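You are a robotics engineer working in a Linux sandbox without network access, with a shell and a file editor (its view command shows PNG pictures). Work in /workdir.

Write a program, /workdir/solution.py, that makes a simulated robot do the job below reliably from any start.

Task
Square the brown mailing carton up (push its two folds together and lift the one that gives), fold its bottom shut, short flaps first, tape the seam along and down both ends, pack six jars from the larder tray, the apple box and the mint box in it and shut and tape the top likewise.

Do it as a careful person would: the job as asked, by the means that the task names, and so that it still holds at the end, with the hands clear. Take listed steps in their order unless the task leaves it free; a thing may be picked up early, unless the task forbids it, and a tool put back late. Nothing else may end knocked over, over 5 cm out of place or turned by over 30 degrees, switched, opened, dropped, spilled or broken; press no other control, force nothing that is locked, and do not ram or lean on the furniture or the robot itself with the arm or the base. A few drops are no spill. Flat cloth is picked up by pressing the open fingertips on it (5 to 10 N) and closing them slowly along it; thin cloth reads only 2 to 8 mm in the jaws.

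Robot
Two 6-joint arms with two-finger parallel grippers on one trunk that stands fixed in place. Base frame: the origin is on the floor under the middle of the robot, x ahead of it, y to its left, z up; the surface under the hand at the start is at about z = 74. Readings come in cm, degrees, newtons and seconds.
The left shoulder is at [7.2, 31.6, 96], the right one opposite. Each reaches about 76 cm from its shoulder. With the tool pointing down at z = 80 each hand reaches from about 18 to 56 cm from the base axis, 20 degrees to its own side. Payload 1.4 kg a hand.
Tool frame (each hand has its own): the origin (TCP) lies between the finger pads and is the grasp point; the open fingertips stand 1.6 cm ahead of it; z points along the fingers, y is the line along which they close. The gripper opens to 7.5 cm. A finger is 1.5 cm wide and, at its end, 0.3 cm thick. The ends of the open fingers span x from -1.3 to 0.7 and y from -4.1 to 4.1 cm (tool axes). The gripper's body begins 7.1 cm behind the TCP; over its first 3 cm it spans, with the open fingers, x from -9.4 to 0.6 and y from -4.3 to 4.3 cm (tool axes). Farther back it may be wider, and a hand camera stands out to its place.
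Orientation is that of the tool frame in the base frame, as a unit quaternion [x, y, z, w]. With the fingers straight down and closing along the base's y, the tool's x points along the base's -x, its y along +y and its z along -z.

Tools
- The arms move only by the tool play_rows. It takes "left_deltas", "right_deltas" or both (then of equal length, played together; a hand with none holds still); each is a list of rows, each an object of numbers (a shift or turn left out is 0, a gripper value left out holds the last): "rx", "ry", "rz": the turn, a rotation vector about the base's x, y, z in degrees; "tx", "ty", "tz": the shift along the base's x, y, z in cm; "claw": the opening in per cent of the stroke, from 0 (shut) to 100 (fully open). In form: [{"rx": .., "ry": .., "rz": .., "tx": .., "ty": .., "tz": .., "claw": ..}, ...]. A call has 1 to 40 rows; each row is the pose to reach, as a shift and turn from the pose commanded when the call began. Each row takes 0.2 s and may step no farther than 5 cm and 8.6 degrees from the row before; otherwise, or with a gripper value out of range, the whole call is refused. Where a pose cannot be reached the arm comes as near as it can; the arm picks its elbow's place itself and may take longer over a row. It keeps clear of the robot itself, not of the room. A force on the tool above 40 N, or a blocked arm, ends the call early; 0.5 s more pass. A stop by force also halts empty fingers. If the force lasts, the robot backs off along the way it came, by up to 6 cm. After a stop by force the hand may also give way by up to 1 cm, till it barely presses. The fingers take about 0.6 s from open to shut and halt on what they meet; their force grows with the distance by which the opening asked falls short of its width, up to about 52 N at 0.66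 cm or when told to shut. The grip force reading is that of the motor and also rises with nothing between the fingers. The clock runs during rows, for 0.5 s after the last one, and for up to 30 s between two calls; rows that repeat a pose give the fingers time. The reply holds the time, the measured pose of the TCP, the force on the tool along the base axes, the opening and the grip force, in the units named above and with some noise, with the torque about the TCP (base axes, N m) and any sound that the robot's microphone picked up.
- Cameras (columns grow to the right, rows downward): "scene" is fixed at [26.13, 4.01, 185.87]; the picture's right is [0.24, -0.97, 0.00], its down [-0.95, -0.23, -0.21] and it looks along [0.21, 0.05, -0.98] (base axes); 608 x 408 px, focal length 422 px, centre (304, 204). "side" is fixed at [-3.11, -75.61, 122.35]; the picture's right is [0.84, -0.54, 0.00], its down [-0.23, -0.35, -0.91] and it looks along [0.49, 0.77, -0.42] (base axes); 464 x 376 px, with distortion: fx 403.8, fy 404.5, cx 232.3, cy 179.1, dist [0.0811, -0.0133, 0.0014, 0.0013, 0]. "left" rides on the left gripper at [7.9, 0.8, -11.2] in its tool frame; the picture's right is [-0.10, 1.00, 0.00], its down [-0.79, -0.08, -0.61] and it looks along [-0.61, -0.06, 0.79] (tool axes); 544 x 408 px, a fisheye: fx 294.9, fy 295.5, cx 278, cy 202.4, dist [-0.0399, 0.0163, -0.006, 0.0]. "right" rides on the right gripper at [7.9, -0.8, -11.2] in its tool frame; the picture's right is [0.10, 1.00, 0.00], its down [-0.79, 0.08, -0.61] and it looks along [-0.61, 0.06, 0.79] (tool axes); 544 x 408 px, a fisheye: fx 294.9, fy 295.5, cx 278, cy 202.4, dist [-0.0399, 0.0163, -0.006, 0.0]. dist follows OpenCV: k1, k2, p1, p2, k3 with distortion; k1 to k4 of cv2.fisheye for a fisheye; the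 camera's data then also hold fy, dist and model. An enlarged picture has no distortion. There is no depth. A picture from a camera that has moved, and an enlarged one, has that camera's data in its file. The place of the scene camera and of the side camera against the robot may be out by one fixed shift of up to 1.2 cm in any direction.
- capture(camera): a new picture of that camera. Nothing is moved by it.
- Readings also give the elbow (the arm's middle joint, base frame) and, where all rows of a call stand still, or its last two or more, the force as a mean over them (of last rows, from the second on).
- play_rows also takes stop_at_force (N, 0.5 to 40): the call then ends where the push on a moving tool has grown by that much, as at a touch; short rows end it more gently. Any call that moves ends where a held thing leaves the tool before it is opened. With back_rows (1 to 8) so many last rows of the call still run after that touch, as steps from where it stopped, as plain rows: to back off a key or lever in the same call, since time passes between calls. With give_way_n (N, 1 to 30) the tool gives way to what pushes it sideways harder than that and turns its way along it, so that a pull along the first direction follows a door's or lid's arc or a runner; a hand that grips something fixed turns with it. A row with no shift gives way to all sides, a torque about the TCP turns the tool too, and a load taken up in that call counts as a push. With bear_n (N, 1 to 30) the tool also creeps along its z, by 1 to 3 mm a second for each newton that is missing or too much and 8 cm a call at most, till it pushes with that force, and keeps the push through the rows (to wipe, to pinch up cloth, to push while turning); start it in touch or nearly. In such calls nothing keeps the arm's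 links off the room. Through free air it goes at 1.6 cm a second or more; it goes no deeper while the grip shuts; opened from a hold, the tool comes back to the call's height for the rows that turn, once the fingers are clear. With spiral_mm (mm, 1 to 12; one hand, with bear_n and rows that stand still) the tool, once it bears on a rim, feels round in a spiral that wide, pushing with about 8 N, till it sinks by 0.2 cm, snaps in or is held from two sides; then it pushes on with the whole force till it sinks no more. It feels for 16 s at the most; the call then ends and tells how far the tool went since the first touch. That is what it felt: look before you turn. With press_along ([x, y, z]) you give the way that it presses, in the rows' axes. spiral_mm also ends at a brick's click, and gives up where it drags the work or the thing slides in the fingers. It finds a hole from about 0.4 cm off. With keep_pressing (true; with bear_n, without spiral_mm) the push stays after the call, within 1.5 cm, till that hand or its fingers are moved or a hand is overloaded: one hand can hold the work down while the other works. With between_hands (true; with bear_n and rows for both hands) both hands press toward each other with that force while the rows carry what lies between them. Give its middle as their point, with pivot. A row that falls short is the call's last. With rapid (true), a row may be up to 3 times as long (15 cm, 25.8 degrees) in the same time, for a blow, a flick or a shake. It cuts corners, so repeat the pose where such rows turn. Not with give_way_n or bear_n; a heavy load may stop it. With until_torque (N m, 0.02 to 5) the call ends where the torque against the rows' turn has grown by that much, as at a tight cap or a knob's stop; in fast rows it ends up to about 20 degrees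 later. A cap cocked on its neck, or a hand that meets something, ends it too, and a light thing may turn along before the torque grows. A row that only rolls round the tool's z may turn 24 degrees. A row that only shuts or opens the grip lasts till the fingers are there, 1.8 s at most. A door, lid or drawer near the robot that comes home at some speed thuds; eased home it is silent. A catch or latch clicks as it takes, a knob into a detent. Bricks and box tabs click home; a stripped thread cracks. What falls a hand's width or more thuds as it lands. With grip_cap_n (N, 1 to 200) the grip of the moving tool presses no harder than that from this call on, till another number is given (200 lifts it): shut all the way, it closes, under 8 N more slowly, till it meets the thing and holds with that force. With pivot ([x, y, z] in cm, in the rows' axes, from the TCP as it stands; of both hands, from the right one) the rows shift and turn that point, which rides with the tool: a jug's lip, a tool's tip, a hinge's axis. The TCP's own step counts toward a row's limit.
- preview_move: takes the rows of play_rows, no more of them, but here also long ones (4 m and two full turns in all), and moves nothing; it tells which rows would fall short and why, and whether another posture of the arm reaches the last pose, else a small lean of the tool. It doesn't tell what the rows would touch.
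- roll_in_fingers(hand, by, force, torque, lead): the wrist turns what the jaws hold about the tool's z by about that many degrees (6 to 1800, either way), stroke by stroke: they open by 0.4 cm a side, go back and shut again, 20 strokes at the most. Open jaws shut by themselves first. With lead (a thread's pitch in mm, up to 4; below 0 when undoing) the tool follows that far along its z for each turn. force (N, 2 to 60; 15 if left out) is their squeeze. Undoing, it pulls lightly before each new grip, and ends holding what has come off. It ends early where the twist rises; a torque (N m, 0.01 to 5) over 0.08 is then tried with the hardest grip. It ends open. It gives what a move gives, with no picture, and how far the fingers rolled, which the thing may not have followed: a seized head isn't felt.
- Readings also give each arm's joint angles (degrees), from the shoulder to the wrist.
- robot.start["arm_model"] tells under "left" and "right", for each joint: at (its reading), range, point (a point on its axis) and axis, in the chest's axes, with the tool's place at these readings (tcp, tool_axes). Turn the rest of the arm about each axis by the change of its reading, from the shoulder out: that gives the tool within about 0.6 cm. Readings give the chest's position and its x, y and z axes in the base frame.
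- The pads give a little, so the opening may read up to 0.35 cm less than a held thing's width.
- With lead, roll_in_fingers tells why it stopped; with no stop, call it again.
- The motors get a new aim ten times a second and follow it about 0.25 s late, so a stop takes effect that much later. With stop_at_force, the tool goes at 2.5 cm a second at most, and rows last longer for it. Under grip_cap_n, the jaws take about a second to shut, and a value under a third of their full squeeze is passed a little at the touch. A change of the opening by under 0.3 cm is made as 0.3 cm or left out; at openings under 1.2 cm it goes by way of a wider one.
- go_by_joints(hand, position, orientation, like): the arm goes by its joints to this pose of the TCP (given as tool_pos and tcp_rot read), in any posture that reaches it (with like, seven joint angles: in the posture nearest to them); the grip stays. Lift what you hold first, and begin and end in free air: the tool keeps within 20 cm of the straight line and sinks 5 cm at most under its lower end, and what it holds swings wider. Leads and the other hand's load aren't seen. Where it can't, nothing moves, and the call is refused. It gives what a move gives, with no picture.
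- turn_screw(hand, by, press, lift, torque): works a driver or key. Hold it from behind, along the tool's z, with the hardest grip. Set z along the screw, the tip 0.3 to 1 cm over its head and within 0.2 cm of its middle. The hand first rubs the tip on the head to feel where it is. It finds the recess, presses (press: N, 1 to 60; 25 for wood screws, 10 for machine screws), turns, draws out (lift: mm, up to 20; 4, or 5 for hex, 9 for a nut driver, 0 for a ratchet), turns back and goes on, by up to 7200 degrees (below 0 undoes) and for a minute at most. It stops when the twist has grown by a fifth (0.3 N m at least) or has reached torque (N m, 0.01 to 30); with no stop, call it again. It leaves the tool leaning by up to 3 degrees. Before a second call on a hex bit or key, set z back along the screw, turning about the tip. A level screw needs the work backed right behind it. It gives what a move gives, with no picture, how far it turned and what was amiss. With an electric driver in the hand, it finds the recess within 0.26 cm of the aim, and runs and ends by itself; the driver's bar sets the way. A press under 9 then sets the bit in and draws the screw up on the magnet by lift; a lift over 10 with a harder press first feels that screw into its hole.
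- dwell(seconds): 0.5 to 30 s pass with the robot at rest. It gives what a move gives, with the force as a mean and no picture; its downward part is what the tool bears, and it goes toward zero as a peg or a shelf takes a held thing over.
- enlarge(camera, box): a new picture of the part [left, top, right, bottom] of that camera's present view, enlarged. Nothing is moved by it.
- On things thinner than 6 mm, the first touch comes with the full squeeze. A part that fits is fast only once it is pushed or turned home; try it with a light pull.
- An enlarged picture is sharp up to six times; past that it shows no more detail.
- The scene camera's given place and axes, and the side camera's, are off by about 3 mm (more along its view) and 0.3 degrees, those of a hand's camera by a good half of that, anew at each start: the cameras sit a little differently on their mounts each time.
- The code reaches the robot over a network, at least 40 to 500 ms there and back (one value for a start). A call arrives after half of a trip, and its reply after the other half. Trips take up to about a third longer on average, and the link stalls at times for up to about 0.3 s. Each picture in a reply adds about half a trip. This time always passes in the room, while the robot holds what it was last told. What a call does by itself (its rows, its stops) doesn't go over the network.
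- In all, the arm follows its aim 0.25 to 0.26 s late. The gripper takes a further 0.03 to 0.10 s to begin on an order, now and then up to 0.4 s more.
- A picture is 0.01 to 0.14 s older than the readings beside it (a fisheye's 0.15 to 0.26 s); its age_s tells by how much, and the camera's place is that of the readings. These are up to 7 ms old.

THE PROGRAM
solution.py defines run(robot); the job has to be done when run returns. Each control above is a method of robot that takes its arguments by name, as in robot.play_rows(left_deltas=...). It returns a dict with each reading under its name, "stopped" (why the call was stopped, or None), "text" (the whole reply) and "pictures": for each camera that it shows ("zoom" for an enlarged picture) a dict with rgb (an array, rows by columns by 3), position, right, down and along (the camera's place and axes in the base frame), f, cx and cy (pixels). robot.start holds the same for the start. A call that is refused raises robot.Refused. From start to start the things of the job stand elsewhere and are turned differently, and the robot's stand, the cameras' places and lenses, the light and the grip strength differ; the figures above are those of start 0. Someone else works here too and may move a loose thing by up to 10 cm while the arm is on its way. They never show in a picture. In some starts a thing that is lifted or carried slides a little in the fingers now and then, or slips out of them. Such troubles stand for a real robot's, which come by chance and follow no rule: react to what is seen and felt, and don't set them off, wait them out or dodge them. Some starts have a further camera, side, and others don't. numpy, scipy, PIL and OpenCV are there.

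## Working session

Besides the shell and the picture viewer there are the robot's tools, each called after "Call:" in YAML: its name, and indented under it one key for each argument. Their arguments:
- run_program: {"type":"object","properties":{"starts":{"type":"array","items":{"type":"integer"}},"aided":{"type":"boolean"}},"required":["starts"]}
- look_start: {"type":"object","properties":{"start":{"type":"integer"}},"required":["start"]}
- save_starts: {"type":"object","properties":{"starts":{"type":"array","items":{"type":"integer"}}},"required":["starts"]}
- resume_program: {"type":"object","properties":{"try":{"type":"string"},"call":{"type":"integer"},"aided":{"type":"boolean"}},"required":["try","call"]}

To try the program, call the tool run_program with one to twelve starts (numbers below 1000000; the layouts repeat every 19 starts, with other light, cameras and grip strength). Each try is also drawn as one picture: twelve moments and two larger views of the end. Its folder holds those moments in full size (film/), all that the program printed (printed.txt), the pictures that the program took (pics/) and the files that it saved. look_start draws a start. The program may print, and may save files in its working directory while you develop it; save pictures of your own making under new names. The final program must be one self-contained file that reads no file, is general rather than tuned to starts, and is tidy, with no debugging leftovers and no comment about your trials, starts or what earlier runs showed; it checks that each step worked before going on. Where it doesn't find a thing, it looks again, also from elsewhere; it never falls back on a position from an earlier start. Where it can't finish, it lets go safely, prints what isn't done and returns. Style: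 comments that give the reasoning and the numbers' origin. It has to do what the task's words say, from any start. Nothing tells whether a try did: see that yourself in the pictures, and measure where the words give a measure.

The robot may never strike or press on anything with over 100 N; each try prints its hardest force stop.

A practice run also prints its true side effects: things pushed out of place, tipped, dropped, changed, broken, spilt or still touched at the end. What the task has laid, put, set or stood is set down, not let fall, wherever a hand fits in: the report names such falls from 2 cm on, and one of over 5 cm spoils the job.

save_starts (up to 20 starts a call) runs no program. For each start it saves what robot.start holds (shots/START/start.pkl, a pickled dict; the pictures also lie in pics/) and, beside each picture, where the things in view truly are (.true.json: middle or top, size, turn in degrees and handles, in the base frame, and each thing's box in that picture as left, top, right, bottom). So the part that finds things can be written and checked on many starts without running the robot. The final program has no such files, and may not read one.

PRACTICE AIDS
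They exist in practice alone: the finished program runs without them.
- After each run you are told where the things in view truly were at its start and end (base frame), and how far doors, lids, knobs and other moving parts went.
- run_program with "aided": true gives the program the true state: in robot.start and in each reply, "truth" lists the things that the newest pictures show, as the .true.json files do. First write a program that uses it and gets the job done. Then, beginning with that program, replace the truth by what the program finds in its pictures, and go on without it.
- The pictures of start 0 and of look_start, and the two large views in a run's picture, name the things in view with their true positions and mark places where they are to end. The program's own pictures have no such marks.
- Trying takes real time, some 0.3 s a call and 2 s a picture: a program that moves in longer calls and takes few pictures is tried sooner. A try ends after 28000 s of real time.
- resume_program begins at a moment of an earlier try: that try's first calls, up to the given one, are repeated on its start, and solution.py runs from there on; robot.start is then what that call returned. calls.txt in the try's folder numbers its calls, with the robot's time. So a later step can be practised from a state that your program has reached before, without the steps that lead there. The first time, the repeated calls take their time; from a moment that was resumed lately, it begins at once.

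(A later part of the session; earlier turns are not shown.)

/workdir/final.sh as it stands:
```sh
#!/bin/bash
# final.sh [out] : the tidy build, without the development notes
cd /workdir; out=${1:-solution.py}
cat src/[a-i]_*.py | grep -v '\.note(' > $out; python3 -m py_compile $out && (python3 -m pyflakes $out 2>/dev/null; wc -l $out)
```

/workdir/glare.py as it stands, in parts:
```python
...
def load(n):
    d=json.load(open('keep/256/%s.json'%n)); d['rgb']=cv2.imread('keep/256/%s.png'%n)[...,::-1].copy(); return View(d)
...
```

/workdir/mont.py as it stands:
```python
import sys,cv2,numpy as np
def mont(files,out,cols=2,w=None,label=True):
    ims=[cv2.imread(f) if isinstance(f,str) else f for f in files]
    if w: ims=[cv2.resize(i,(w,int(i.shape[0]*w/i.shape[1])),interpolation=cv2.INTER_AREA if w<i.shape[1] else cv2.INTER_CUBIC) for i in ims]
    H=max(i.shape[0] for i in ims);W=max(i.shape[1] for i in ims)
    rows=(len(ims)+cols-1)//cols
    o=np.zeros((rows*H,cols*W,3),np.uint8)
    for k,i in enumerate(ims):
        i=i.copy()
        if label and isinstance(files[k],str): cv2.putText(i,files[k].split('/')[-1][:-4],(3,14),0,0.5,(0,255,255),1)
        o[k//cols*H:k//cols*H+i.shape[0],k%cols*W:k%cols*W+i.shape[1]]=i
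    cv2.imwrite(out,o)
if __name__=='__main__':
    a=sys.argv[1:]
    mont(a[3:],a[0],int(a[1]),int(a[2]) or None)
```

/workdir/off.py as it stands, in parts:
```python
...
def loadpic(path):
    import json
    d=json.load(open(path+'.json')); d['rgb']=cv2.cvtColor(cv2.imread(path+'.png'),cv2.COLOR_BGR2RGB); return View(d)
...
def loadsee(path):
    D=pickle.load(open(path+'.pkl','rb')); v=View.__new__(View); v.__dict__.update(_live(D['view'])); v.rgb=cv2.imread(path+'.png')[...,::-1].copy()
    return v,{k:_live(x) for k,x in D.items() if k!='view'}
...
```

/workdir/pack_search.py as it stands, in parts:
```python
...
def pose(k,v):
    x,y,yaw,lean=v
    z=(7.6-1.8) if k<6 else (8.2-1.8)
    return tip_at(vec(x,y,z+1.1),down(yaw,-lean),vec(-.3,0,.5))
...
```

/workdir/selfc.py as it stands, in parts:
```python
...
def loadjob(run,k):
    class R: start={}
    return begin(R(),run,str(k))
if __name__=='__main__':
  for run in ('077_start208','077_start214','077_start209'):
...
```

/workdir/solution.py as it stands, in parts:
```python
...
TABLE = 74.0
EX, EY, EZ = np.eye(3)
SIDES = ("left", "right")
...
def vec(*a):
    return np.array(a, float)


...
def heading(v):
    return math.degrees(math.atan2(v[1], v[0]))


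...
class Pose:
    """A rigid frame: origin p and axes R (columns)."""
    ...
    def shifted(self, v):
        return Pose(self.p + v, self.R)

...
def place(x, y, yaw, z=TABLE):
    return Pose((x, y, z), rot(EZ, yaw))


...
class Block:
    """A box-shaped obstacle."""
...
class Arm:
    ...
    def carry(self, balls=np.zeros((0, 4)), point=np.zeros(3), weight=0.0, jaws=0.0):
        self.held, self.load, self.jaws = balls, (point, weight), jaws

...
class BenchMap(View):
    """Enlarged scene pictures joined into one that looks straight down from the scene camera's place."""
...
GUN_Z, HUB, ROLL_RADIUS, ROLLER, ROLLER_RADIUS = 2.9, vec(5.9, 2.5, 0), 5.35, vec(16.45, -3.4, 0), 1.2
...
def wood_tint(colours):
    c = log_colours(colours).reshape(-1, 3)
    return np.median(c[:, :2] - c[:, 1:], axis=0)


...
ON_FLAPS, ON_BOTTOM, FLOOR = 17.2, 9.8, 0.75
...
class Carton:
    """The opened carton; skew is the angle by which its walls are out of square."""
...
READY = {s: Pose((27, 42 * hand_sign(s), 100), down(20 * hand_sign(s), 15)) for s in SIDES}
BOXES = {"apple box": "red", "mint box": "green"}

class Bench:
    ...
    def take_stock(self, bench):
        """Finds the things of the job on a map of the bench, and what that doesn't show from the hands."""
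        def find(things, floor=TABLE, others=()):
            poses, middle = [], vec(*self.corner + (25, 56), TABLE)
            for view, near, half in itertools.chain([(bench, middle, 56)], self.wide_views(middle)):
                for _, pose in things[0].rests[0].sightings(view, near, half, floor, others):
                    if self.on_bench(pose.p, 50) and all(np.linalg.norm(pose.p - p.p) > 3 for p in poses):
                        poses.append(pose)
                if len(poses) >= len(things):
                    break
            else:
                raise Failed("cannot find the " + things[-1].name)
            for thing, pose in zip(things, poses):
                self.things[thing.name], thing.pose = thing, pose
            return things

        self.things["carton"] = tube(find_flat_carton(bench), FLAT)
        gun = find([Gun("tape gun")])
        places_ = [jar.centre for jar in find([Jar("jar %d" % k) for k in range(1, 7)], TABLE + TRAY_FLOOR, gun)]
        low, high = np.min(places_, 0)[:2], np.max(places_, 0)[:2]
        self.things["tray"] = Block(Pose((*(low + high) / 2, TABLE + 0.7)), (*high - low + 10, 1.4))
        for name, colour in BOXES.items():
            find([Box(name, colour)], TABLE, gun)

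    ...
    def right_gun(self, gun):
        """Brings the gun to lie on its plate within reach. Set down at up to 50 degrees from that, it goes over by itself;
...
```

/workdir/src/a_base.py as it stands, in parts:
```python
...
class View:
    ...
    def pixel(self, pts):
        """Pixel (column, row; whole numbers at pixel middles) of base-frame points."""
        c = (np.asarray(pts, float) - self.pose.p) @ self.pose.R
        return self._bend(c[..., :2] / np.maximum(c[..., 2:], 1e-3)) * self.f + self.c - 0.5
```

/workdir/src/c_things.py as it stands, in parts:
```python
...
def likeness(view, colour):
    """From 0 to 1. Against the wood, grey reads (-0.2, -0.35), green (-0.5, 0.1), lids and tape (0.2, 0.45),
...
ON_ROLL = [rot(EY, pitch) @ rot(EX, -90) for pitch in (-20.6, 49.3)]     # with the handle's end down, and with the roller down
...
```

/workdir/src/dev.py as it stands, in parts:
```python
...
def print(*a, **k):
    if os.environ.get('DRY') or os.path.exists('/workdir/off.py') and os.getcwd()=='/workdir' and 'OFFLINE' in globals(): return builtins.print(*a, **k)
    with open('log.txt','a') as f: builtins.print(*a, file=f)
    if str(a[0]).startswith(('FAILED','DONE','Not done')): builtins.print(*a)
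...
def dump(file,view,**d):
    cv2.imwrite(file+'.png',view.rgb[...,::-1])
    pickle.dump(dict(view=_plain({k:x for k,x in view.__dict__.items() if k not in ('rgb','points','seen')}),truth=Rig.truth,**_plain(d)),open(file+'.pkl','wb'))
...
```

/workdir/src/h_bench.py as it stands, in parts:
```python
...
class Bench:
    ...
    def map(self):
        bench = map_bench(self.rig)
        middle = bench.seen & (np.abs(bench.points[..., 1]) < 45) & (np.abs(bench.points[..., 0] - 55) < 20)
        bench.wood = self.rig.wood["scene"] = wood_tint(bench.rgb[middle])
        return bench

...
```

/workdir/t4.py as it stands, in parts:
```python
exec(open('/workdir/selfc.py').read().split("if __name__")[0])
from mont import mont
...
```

View /workdir/v.png

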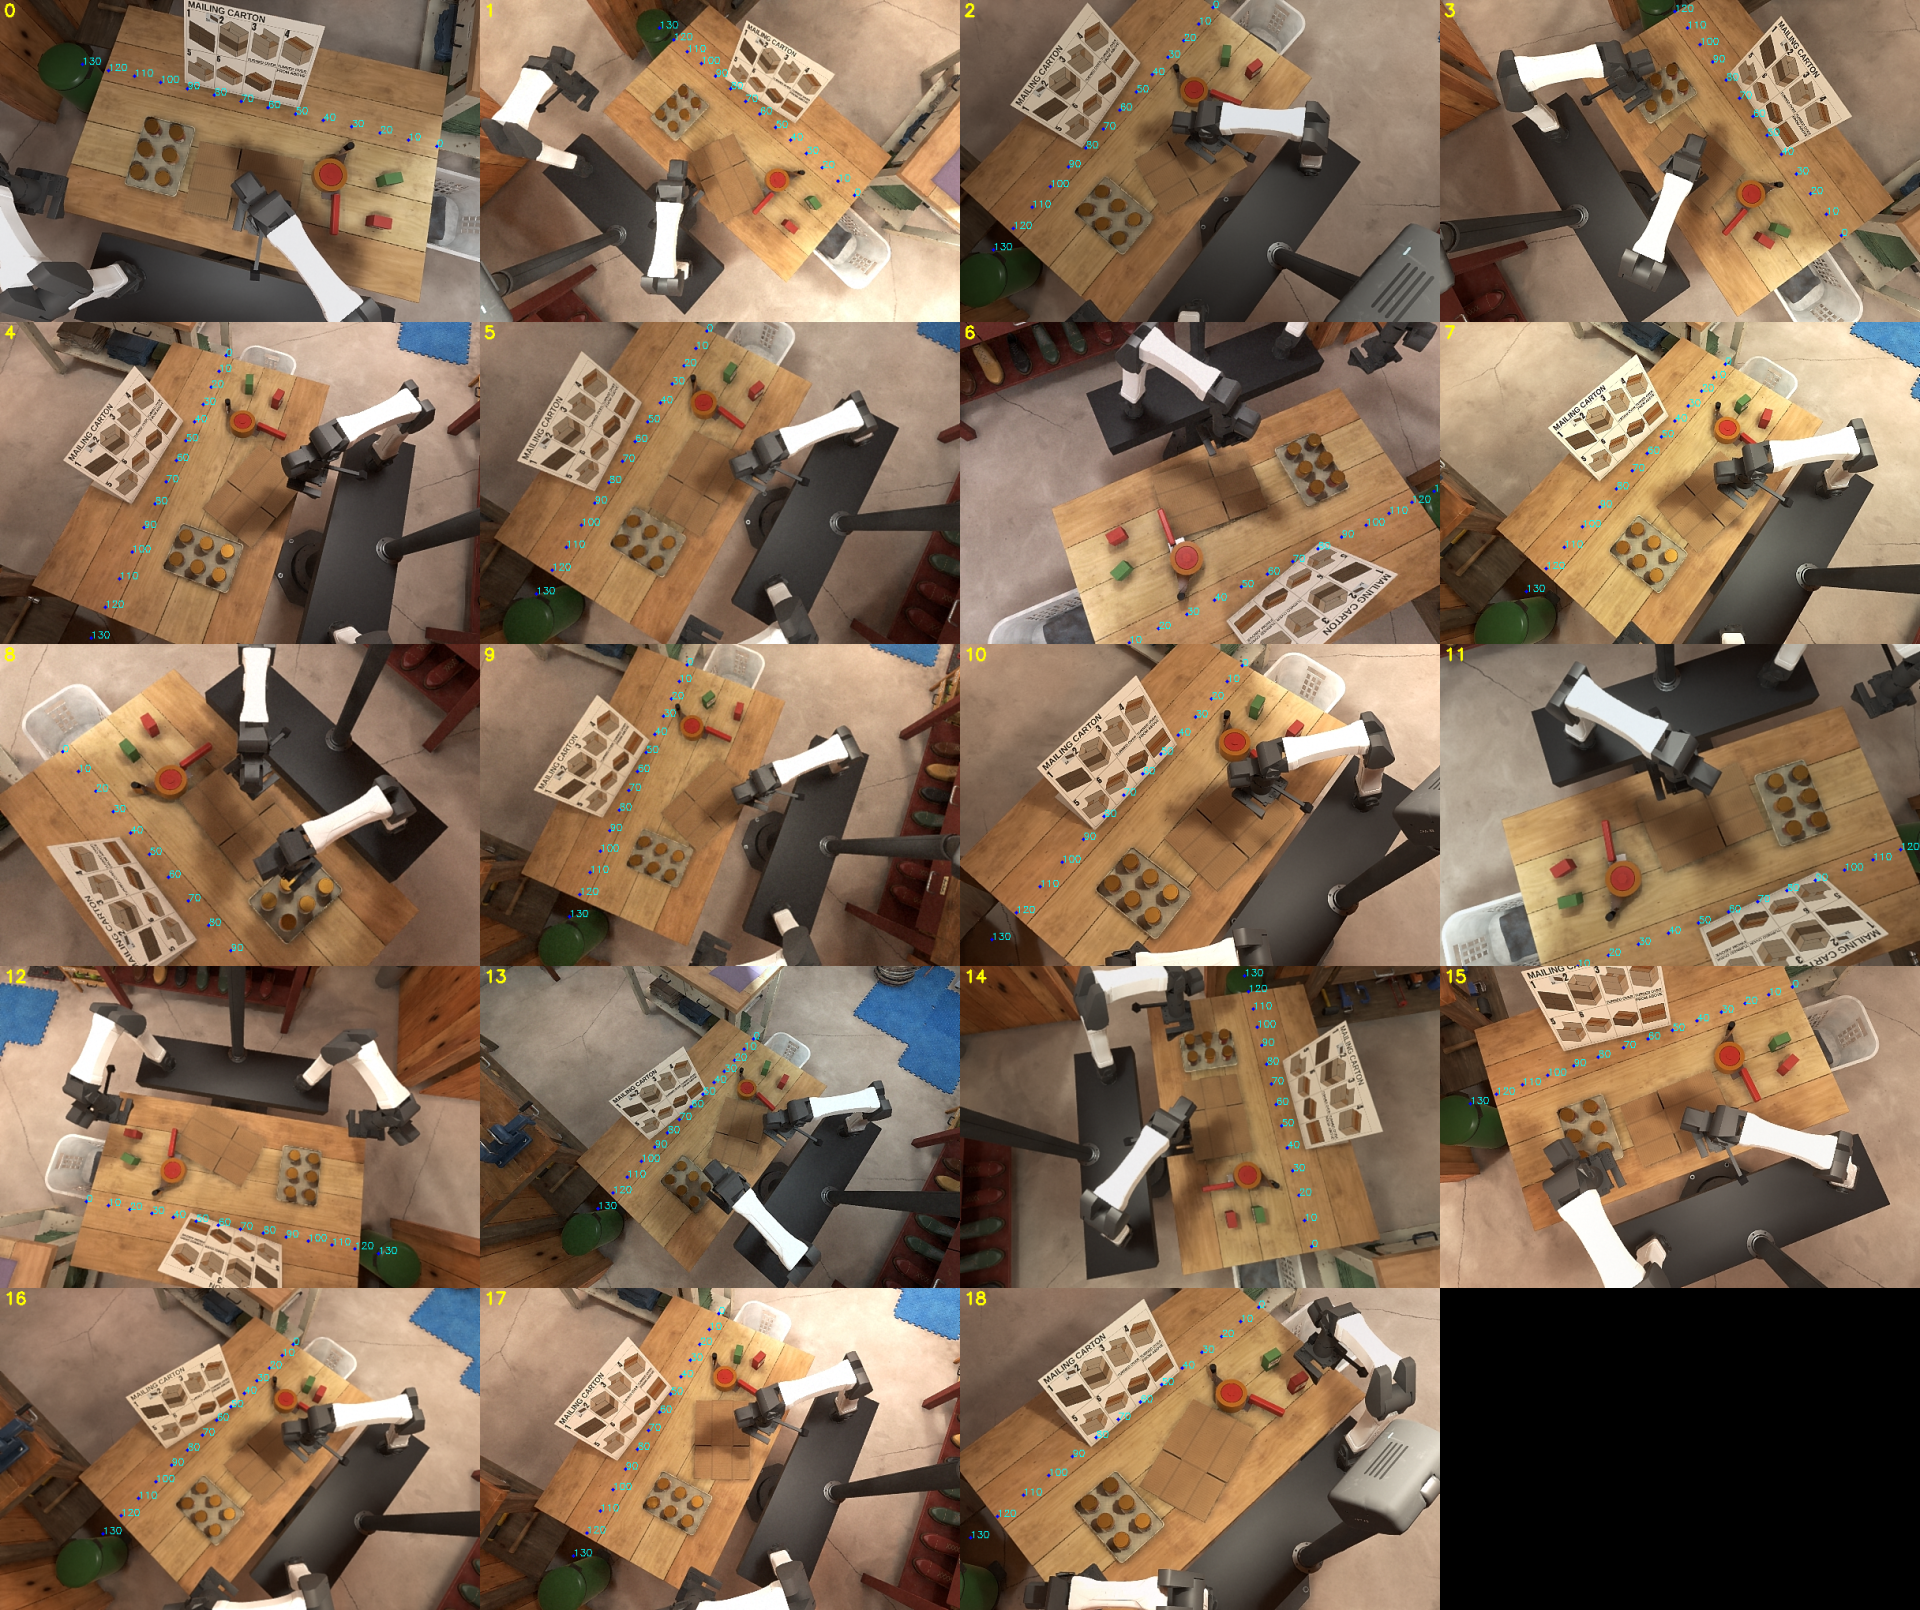

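```bash
cd /workdir && ./final.sh && cmp solution.py final_1520.py; sed -n '/^def map_bench/,/^def /p;/^class BenchMap/,/^def /p' src/*.py | head -60; cat > t5.py <<'EOF'
exec(open('/workdir/selfc.py').read().split("if __name__")[0])
import time
def mk(narrow):
    job=loadjob('090_start239',5); job.rig.obstacles=job.things
    dy=5.0; job.corner=job.corner+(0.3,dy)
    for n,t in job.things.items():
        if n.startswith('jar') or n=='tray': t.pose=t.pose.shifted(dy*EY)
    job.things['apple box'].pose=place(37.7,-44.4,-100,81.2); job.things['mint box'].pose=place(50.7,-44.4,-99,81.2)
    job.things['carton']=Carton(place(40.9,-6.8,128),ON_FLAPS,(90,90,52,52))
    job.things['card']=Block(Pose((job.corner[0]+57,job.corner[1]+67.5 if narrow else 0,TABLE)),(10,57 if narrow else 200,70))
    job.parking=place(26,-44,50,TABLE+GUN_Z)
    for s in SIDES: a=job.rig.arms[s]; a.aim=a.at=READY[s]; a.push=np.zeros(3); a.carry()
    return job
P='/workdir/runs/105_start284/pics/'
job=mk(0); gun=job.things['tape gun']
b=BenchMap([loadpic(P+'%d_zoom'%k) for k in (193,194,195,196)])
middle = b.seen & (np.abs(b.points[..., 1]) < 45) & (np.abs(b.points[..., 0] - 55) < 20); b.wood=wood_tint(b.rgb[middle])
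gun.fallen=True
p=_search(job,gun,b,vec(*job.corner+(25,56),TABLE),62,True); print('fit',p(vec(2.33,1.62,0)),heading(p.R[:,0]),p.R[2],p(HUB))
for narrow in (0,1):
    job=mk(narrow); gun=job.things['tape gun']; gun.pose=p
    job.rig.travel=job.rig.move=lambda *a,**k:0; job.rig.feel=lambda *a,**k:{}
    job.refind=lambda t,*a:0; job.take=lambda side,t,g:g[0]
    def put(side,p):
        a=math.degrees(math.acos(np.clip(p.R[2,2],-1,1))); gun.pose=place(*p.p[:2],heading(p.R[:,0]),TABLE+GUN_Z) if a<55 else p
    job.put=put
    try: job.right_gun(gun); print('ok')
    except Failed as e: print('FAIL',e)
EOF
python3 t5.py
```

```text
2800 solution.py
class BenchMap(View):
    """Enlarged scene pictures joined into one that looks straight down from the scene camera's place."""
    RES = 0.15
    XS, YS = (12.0, 88.0), (-72.0, 68.0)

    def __init__(self, tiles):
        self.points = grid(Pose((0, 0, TABLE)), self.XS, self.YS, self.RES)
        total, weight = 0.0, 0.0
        for tile in tiles:
            colours, seen = sample(tile, self.points)
            w = cv2.distanceTransform(seen.astype(np.uint8), cv2.DIST_L2, 3)
            total, weight = total + colours * w[..., None], weight + w
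        self.seen = weight > 0
        eye = tiles[0].pose.p
        View.__init__(self, dict(
            rgb=(total / np.maximum(weight, 1e-3)[..., None]).round().astype(np.uint8), position=eye,
            right=-EY, down=-EX, along=-EZ, f=(eye[2] - TABLE) / self.RES,
            cx=(self.YS[1] - eye[1]) / self.RES + 0.5, cy=(self.XS[1] - eye[0]) / self.RES + 0.5))


def map_bench(rig):
def map_bench(rig):
    """Covers the bench with enlarged scene pictures of about 0.13 cm a pixel."""
    scene = rig.look("scene")
    height, width = scene.rgb.shape[:2]
    px = scene.pixel(grid(Pose((0, 0, TABLE)), (18, 80), (-64, 58), 3.0)).reshape(-1, 2)
    px = px[np.all((px > 0) & (px < (width, height)), axis=1)]
    size = np.minimum(1.0, 0.13 * scene.f[0] / (scene.pose.p[2] - TABLE)) * vec(width, height)
    low, high = px.min(0), px.max(0)
    steps = [np.linspace(low[k], max(low[k], high[k] - size[k]), 1 + math.ceil(max(0, high[k] - low[k] - size[k]) / (size[k] - 6)))
             for k in (0, 1)]
    tiles = []
    for u in steps[0]:
        for v in steps[1]:
            corner = np.minimum(vec(u, v), vec(width, height) - size)
            if np.all((px >= corner) & (px <= corner + size), axis=1).sum() > 3:
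                tiles.append(rig.zoom("scene", [*corner, *(corner + size)]))
    return BenchMap(tiles)


def log_colours(rgb):
[147] 0s askew 57 [ 71.8 -49.3  79.3] [-0.17 -0.64 -0.75]
[147] 0s fits tape gun [(57.0, [73.7, -49.3, 80.3])]
fit [ 75.21 -48.64  80.5 ] -158.44229729312602 [-0.17 -0.64 -0.75] [ 71.78 -49.27  79.33]
[147] 0s right gun [ 71.78 -49.27  79.33] [-0.17 -0.64 -0.75]
[147] 0s shift tape gun 0 -inf None
[147] 0s drag tape gun right [ 71.78 -49.27  85.04] [-17.39  -4.66   0.  ] [ 0.87 -0.   -0.5 ] -1.14
FAIL the tape gun is out of reach
[147] 0s right gun [ 71.78 -49.27  79.33] [-0.17 -0.64 -0.75]
[147] 0s shift tape gun 0 -inf None
[147] 0s drag tape gun right [ 71.78 -49.27  85.04] [-17.39  -4.66   0.  ] [ 0.56 -0.32 -0.77] 2.63
[147] 0s right gun [ 54.39 -53.93  79.33] [-0.17 -0.64 -0.75]
[147] 0s shift tape gun 4 -0.73 ('right', array([ 34.1, -57.7,  79.6]), array([ 0.4, -0.9,  0. ]))
[147] 0s drag tape gun right [ 54.39 -53.93  85.04] [-5.8  -1.55  0.  ] [ 0.15 -0.09 -0.98] 3.16
[147] 0s right gun [ 48.6  -55.48  79.33] [-0.17 -0.64 -0.75]
[147] 0s shift tape gun 6 2.19 ('right', array([ 56.7, -55.3,  81.4]), array([-0.8, -0.7,  0. ]))
[147] 0s right gun [ 56.98 -55.69  79.35] [-0.76 -0.65  0.  ]
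[147] 0s shift tape gun 9 0.5 ('right', array([ 50.7, -29.1,  79.6]), array([ 0.4, -0.9,  0. ]))
[147] 0s right gun [ 52.54 -30.2   79.34] [ 0.35 -0.94  0.  ]
[147] 0s shift tape gun 4 3.29 ('right', array([ 30.2, -50.5,  78.3]), array([ 0.1, -0.4,  0.9]))
[147] 0s right gun [ 31.37 -52.38  76.9 ] [0. 0. 1.]
ok
```

```bash
cd /workdir && cat > t6.py <<'EOF'
exec(open('t5.py').read().split("gun.fallen=True")[0])
c=b.pixel(vec(66,-41,78)).astype(int); sl=np.s_[max(c[1]-130,0):c[1]+130,c[0]-130:c[0]+130]
L=np.dstack([likeness(b,k) for k in ('grey','gold','red')])
im=b.rgb[...,::-1].copy()
A=gun.rests[1]
for R in ON_ROLL:
    print(R.round(2))
ims=[im[sl].copy(),(np.clip(L,0,1)*255).astype(np.uint8)[sl]]
r=cv2.imread('v2.png')
from mont import mont
mont(ims+[r],'v.png',3,600)
EOF
python3 t6.py; sed -n '/^def likeness/,/^def uncovered/p' src/c_things.py; sed -n '/^def uncovered/,/^class/p' src/c_things.py; grep -n "GUN_PARTS =" -A12 src/c_things.py
```

```text
[[ 0.94  0.35 -0.  ]
 [ 0.    0.    1.  ]
 [ 0.35 -0.94  0.  ]]
[[ 0.65 -0.76  0.  ]
 [ 0.    0.    1.  ]
 [-0.76 -0.65  0.  ]]
def likeness(view, colour):
    """From 0 to 1. Against the wood, grey reads (-0.2, -0.35), green (-0.5, 0.1), lids and tape (0.2, 0.45),
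    and red (0.7, -0.25), or as little as (0.15, -0.3) where it mirrors the lamp."""
    a, b = tints(view)
    margins = {"red": (1.5 * (a - b - 0.35), 1.5 * (a + 0.03)), "green": (1.5 * (-0.25 - a), b + 0.22),
               "gold": (1.3 * (b - 0.2), 0.3 - a + b), "grey": (-0.17 - b, 0.05 - a)}[colour]
    return np.clip(0.5 + 2.5 * np.minimum(*margins), 0, 1)


def colour_image(view, colours, near):
    """The likeness to any of these colours; with "label" among them, gaps as wide as a label (3.3 cm) are filled in."""
    image = np.max([likeness(view, c) for c in colours if c != "label"], axis=0)
    if "label" in colours:
        image = cv2.morphologyEx(image, cv2.MORPH_CLOSE, disc(min(1.9 * cm_in_pixels(view, near), 40)))
    return image


def silhouette(view, balls, grow=0.0):
    """The pixels that these balls cover."""
    mask = np.zeros(view.rgb.shape[:2], np.uint8)
    for ball in balls:
        if (ball[:3] - view.pose.p) @ view.pose.R[:, 2] > 1:
            middle = np.clip(view.pixel(ball[:3]), -4000, 4000).round().astype(int)
            cv2.circle(mask, tuple(map(int, middle)), int((ball[3] + grow) * cm_in_pixels(view, ball[:3])), 1, -1)
    return mask > 0


def uncovered(view, things):
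def uncovered(view, things):
    return ~silhouette(view, np.vstack([np.zeros((0, 4))] + [thing.shape() for thing in things]), 0.4)


def outline(view, points, n=48):
    """Evenly spread pixels on the outline of a convex solid, with the outward directions."""
    hull = cv2.convexHull(view.pixel(points).astype(np.float32))[:, 0]
    edges = np.roll(hull, -1, 0) - hull
    lengths = np.linalg.norm(edges, axis=1) + 1e-6
    ends = np.cumsum(lengths)
    along = (np.arange(n) + 0.5) / n * ends[-1]
    k = np.searchsorted(ends, along)
    way = edges[k] / lengths[k, None]
    return hull[k] + way * (along - ends[k] + lengths[k])[:, None], way[:, ::-1] * (1, -1)


def cm_in_pixels(view, point):
    return view.f[0] / ((point - view.pose.p) @ view.pose.R[:, 2] if not view.model else np.linalg.norm(point - view.pose.p))


def outline_score(view, image, solids, pose, reach):
    """How much more of a colour lies just inside than just outside the solids' outlines (1 at best).
    What is out of the picture counts only a little against it."""
    px, out = (np.vstack(v) for v in zip(*(outline(view, pose(solid)) for solid in solids)))
    steps = reach * cm_in_pixels(view, pose.p) * vec(-1, -0.6, -0.25, 0.25, 0.6, 1)
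    at = px + steps[:, None, None] * out
    values = ndimage.map_coordinates(image, [at[..., 1], at[..., 0]], order=1, cval=np.nan)
    found = values[:3].mean(0) - values[3:].mean(0)
    return np.nansum(found) / (0.3 * len(found) + 0.7 * np.isfinite(found).sum())


def nudged(pose, v):
    """The pose moved over the bench by v[:2] and turned by v[2] tenths of a radian."""
    return pose.shifted(vec(v[0], v[1], 0)).turned(EZ, 5.73 * v[2]) if len(v) > 2 else pose.shifted(vec(*v, 0))


def climb(score, pose, step, freedoms=3):
    """The best pose near this one, and its score."""
    first = np.vstack([np.zeros(freedoms), step * np.eye(freedoms)])
    best = optimize.minimize(lambda v: -score(nudged(pose, v)), first[0], method="Nelder-Mead",
                             options=dict(initial_simplex=first, xatol=0.04 * step, fatol=1e-3))
    return nudged(pose, best.x), -best.fun


def blobs(view, image, z, middle, half, radius):
    """Places at a height where a colour fills a disc of this radius, the fullest first."""
    res = 0.25
    pts = grid(Pose((*middle[:2], z)), (-half, half), (-half, half), res)
    ahead = (pts - view.pose.p) @ view.pose.R[:, 2] > 1
    flat = pick(image, view.pixel(pts)) * ahead
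    kernel = disc(radius / res).astype(np.float32)
    filled = blur(cv2.filter2D(flat, -1, kernel / kernel.sum()), 3)
    found = []
    while filled.max() > 0.45 and len(found) < 24:
        k = np.unravel_index(filled.argmax(), filled.shape)
        found.append(pts[k])
        filled[np.linalg.norm(pts - pts[k], axis=-1) < max(2 * radius, 3.5)] = 0
    return found


class Rest:
28:GUN_PARTS = [("grey", prism([(-1.7, 3.6), (-1.7, -1.5), (16.5, -4.3), (17.2, -3.2), (15, -1), (7.5, 3.6)], -GUN_Z, -2.6)),
29-             ("red", drum(HUB, 3.75, -2.5, -2.4)), ("gold", drum(HUB, ROLL_RADIUS, -2.4, 2.4)),
30-             ("gold", prism([(11, 4.3), (15.3, -4), (16.4, -4.6)], -2.4, 2.4)), ("gold", drum(ROLLER, ROLLER_RADIUS, -2.4, 2.4)),
31-             ("red", HANDLE), ("red", GUN_SOLIDS[0])]
32-
33-
34-def tints(view):
35-    """Red over green and green over blue, as logarithms and counted from the colour that the bench has in this camera."""
36-    c = blur(log_colours(view.rgb), 0.7)
37-    return c[..., 0] - c[..., 1] - view.wood[0], c[..., 1] - c[..., 2] - view.wood[1]
38-
39-
40-def wood_tint(colours):
```

View /workdir/v.png

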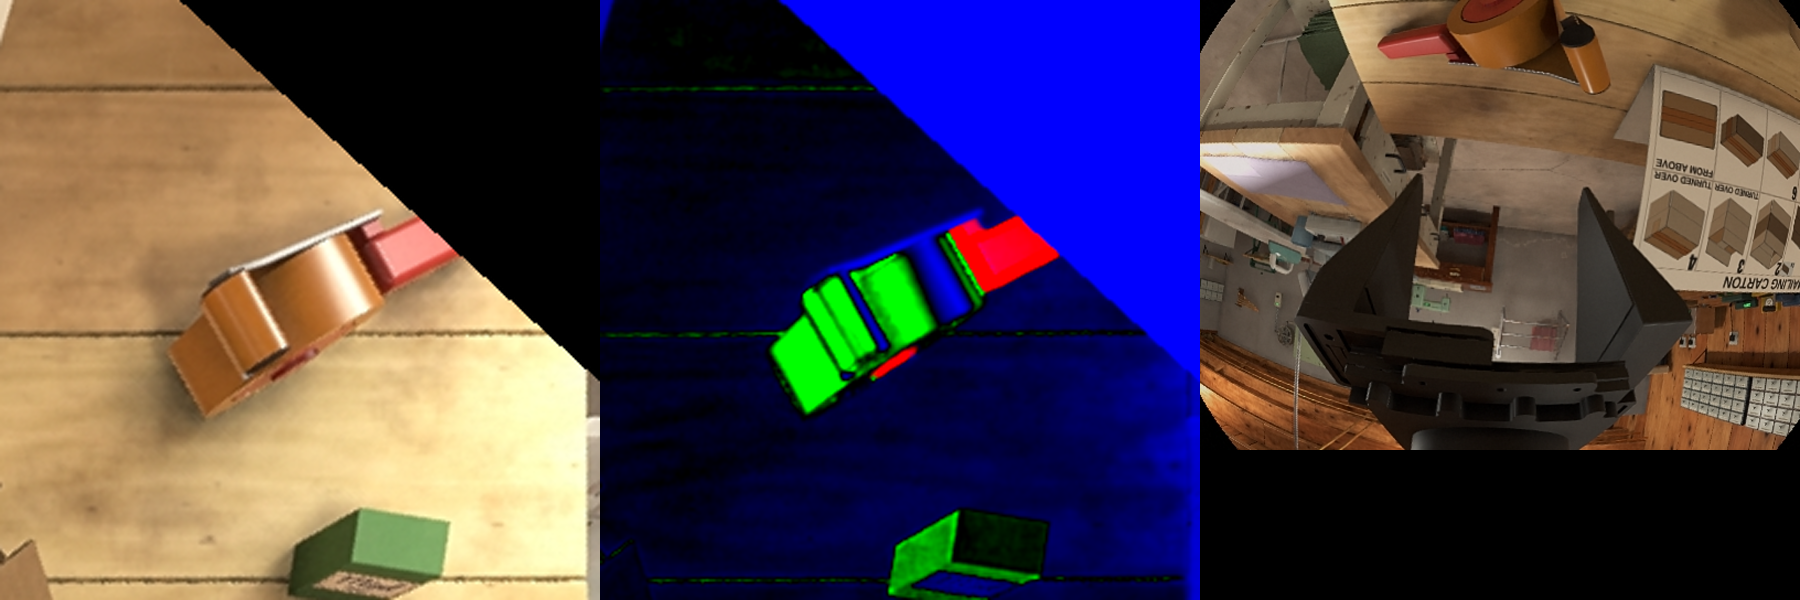

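```bash
cd /workdir && cat > t7.py <<'EOF'
exec(open('/workdir/selfc.py').read().split("if __name__")[0])
from mont import mont
seen=set(); out=[]; ims=[]
for f in sorted(glob.glob('runs/*/find*.pkl')):
    D=pickle.load(open(f,'rb'))
    if D['name']!='tape gun' or not D.get('true'): continue
    t=D['true']
    if not t.get('tilt') or t['tilt']<15: continue
    key=(tuple(np.round(t['centre'])),bool(D['view'].get('model')))
    if key in seen: continue
    seen.add(key); out.append(f[:-4]); v,_=loadsee(f[:-4]); c=v.pixel(vec(*t['centre'])).astype(int)
    im=cv2.getRectSubPix(v.rgb[...,::-1].copy(),(260,260),tuple(map(float,c))); cv2.putText(im,f[5:-4],(3,14),0,0.45,(0,255,255),1); ims.append(im)
    print(f,t['centre'],t['yaw'],t['tilt'],D['half'])
pickle.dump(out,open('/tmp/askew.pkl','wb')); mont(ims,'v.png',6,260)
EOF
python3 t7.py
```

```text
Traceback (most recent call last):
  File "/workdir/t7.py", line 6, in <module>
    if D['name']!='tape gun' or not D.get('true'): continue
       ~^^^^^^^^
KeyError: 'name'
```

View /workdir/v.png

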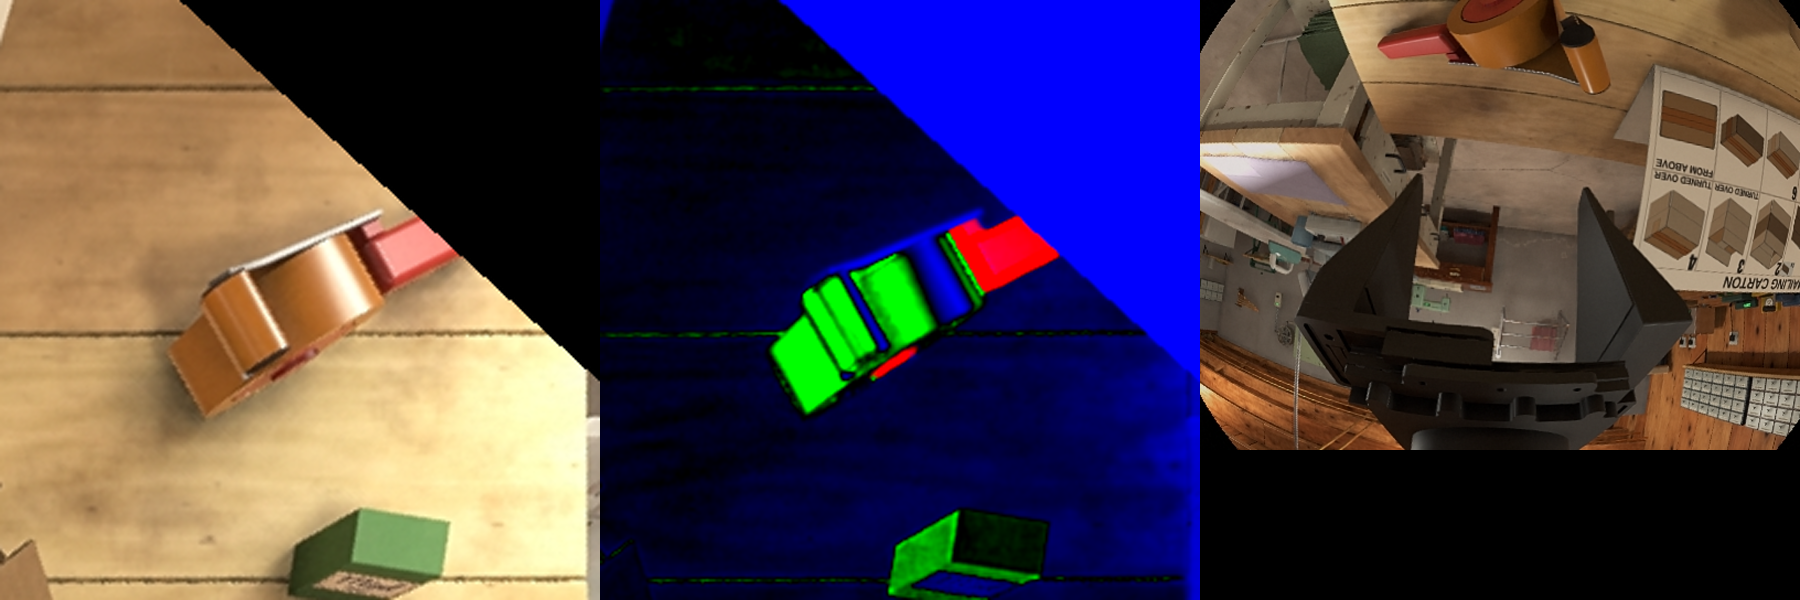

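```bash
cd /workdir && sed -i "s/D\['name'\]!=/D.get('name')!=/" t7.py && python3 t7.py
```

```text
runs/064_start43/find370.pkl [30.4, -23.0, 80.7] -5.0 149 56
runs/065_start43/find579.pkl [65.9, -23.0, 78.9] -173.0 90 7
runs/065_start61/find235.pkl [66.2, -31.6, 78.9] 126.0 90 7
runs/068_start42/find328.pkl [58.8, -29.2, 82.7] 155.0 90 7
runs/068_start42/find330.pkl [69.9, -33.1, 79.0] 159.0 90 7
runs/068_start42/find402.pkl [64.0, -30.4, 82.7] -144.0 90 7
runs/068_start42/find492.pkl [65.2, -28.6, 82.7] 176.0 90 7
runs/068_start42/find700.pkl [67.2, -26.2, 82.7] 137.0 90 7
runs/068_start42/find709.pkl [67.8, -25.7, 82.7] 149.0 90 7
runs/068_start42/find720.pkl [71.8, -37.7, 78.9] 111.0 90 7
runs/068_start42/find736.pkl [36.9, -38.5, 78.9] 155.0 90 62
runs/070_start42/find274.pkl [53.1, -31.4, 82.7] 96.0 90 7
runs/070_start42/find276.pkl [53.7, -24.4, 82.7] 94.0 90 7
runs/070_start42/find278.pkl [53.9, -19.8, 82.7] 85.0 90 7
runs/070_start42/find280.pkl [53.9, -19.8, 82.7] 85.0 90 20
runs/070_start42/find291.pkl [53.5, -32.0, 78.9] 86.0 90 7
runs/070_start42/find306.pkl [60.0, -30.8, 78.9] 115.0 90 7
runs/070_start42/find310.pkl [60.7, -30.0, 78.9] 120.0 90 7
runs/070_start42/find312.pkl [61.7, -29.4, 78.9] 124.0 90 7
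runs/070_start42/find317.pkl [64.4, -25.2, 78.9] 109.0 90 7
runs/071_start42/find433.pkl [46.3, -53.9, 80.5] 129.0 90 62
runs/088_start223/find122.pkl [31.7, -41.0, 82.7] 0.0 90 62
runs/088_start223/find141.pkl [34.4, -40.9, 76.7] -60.0 176 62
runs/088_start223/find159.pkl [32.5, -33.4, 76.7] -61.0 176 62
runs/088_start223/find181.pkl [33.9, -32.5, 82.7] -91.0 90 62
runs/089_start223/find139.pkl [38.6, -41.4, 82.7] -7.0 90 62
```

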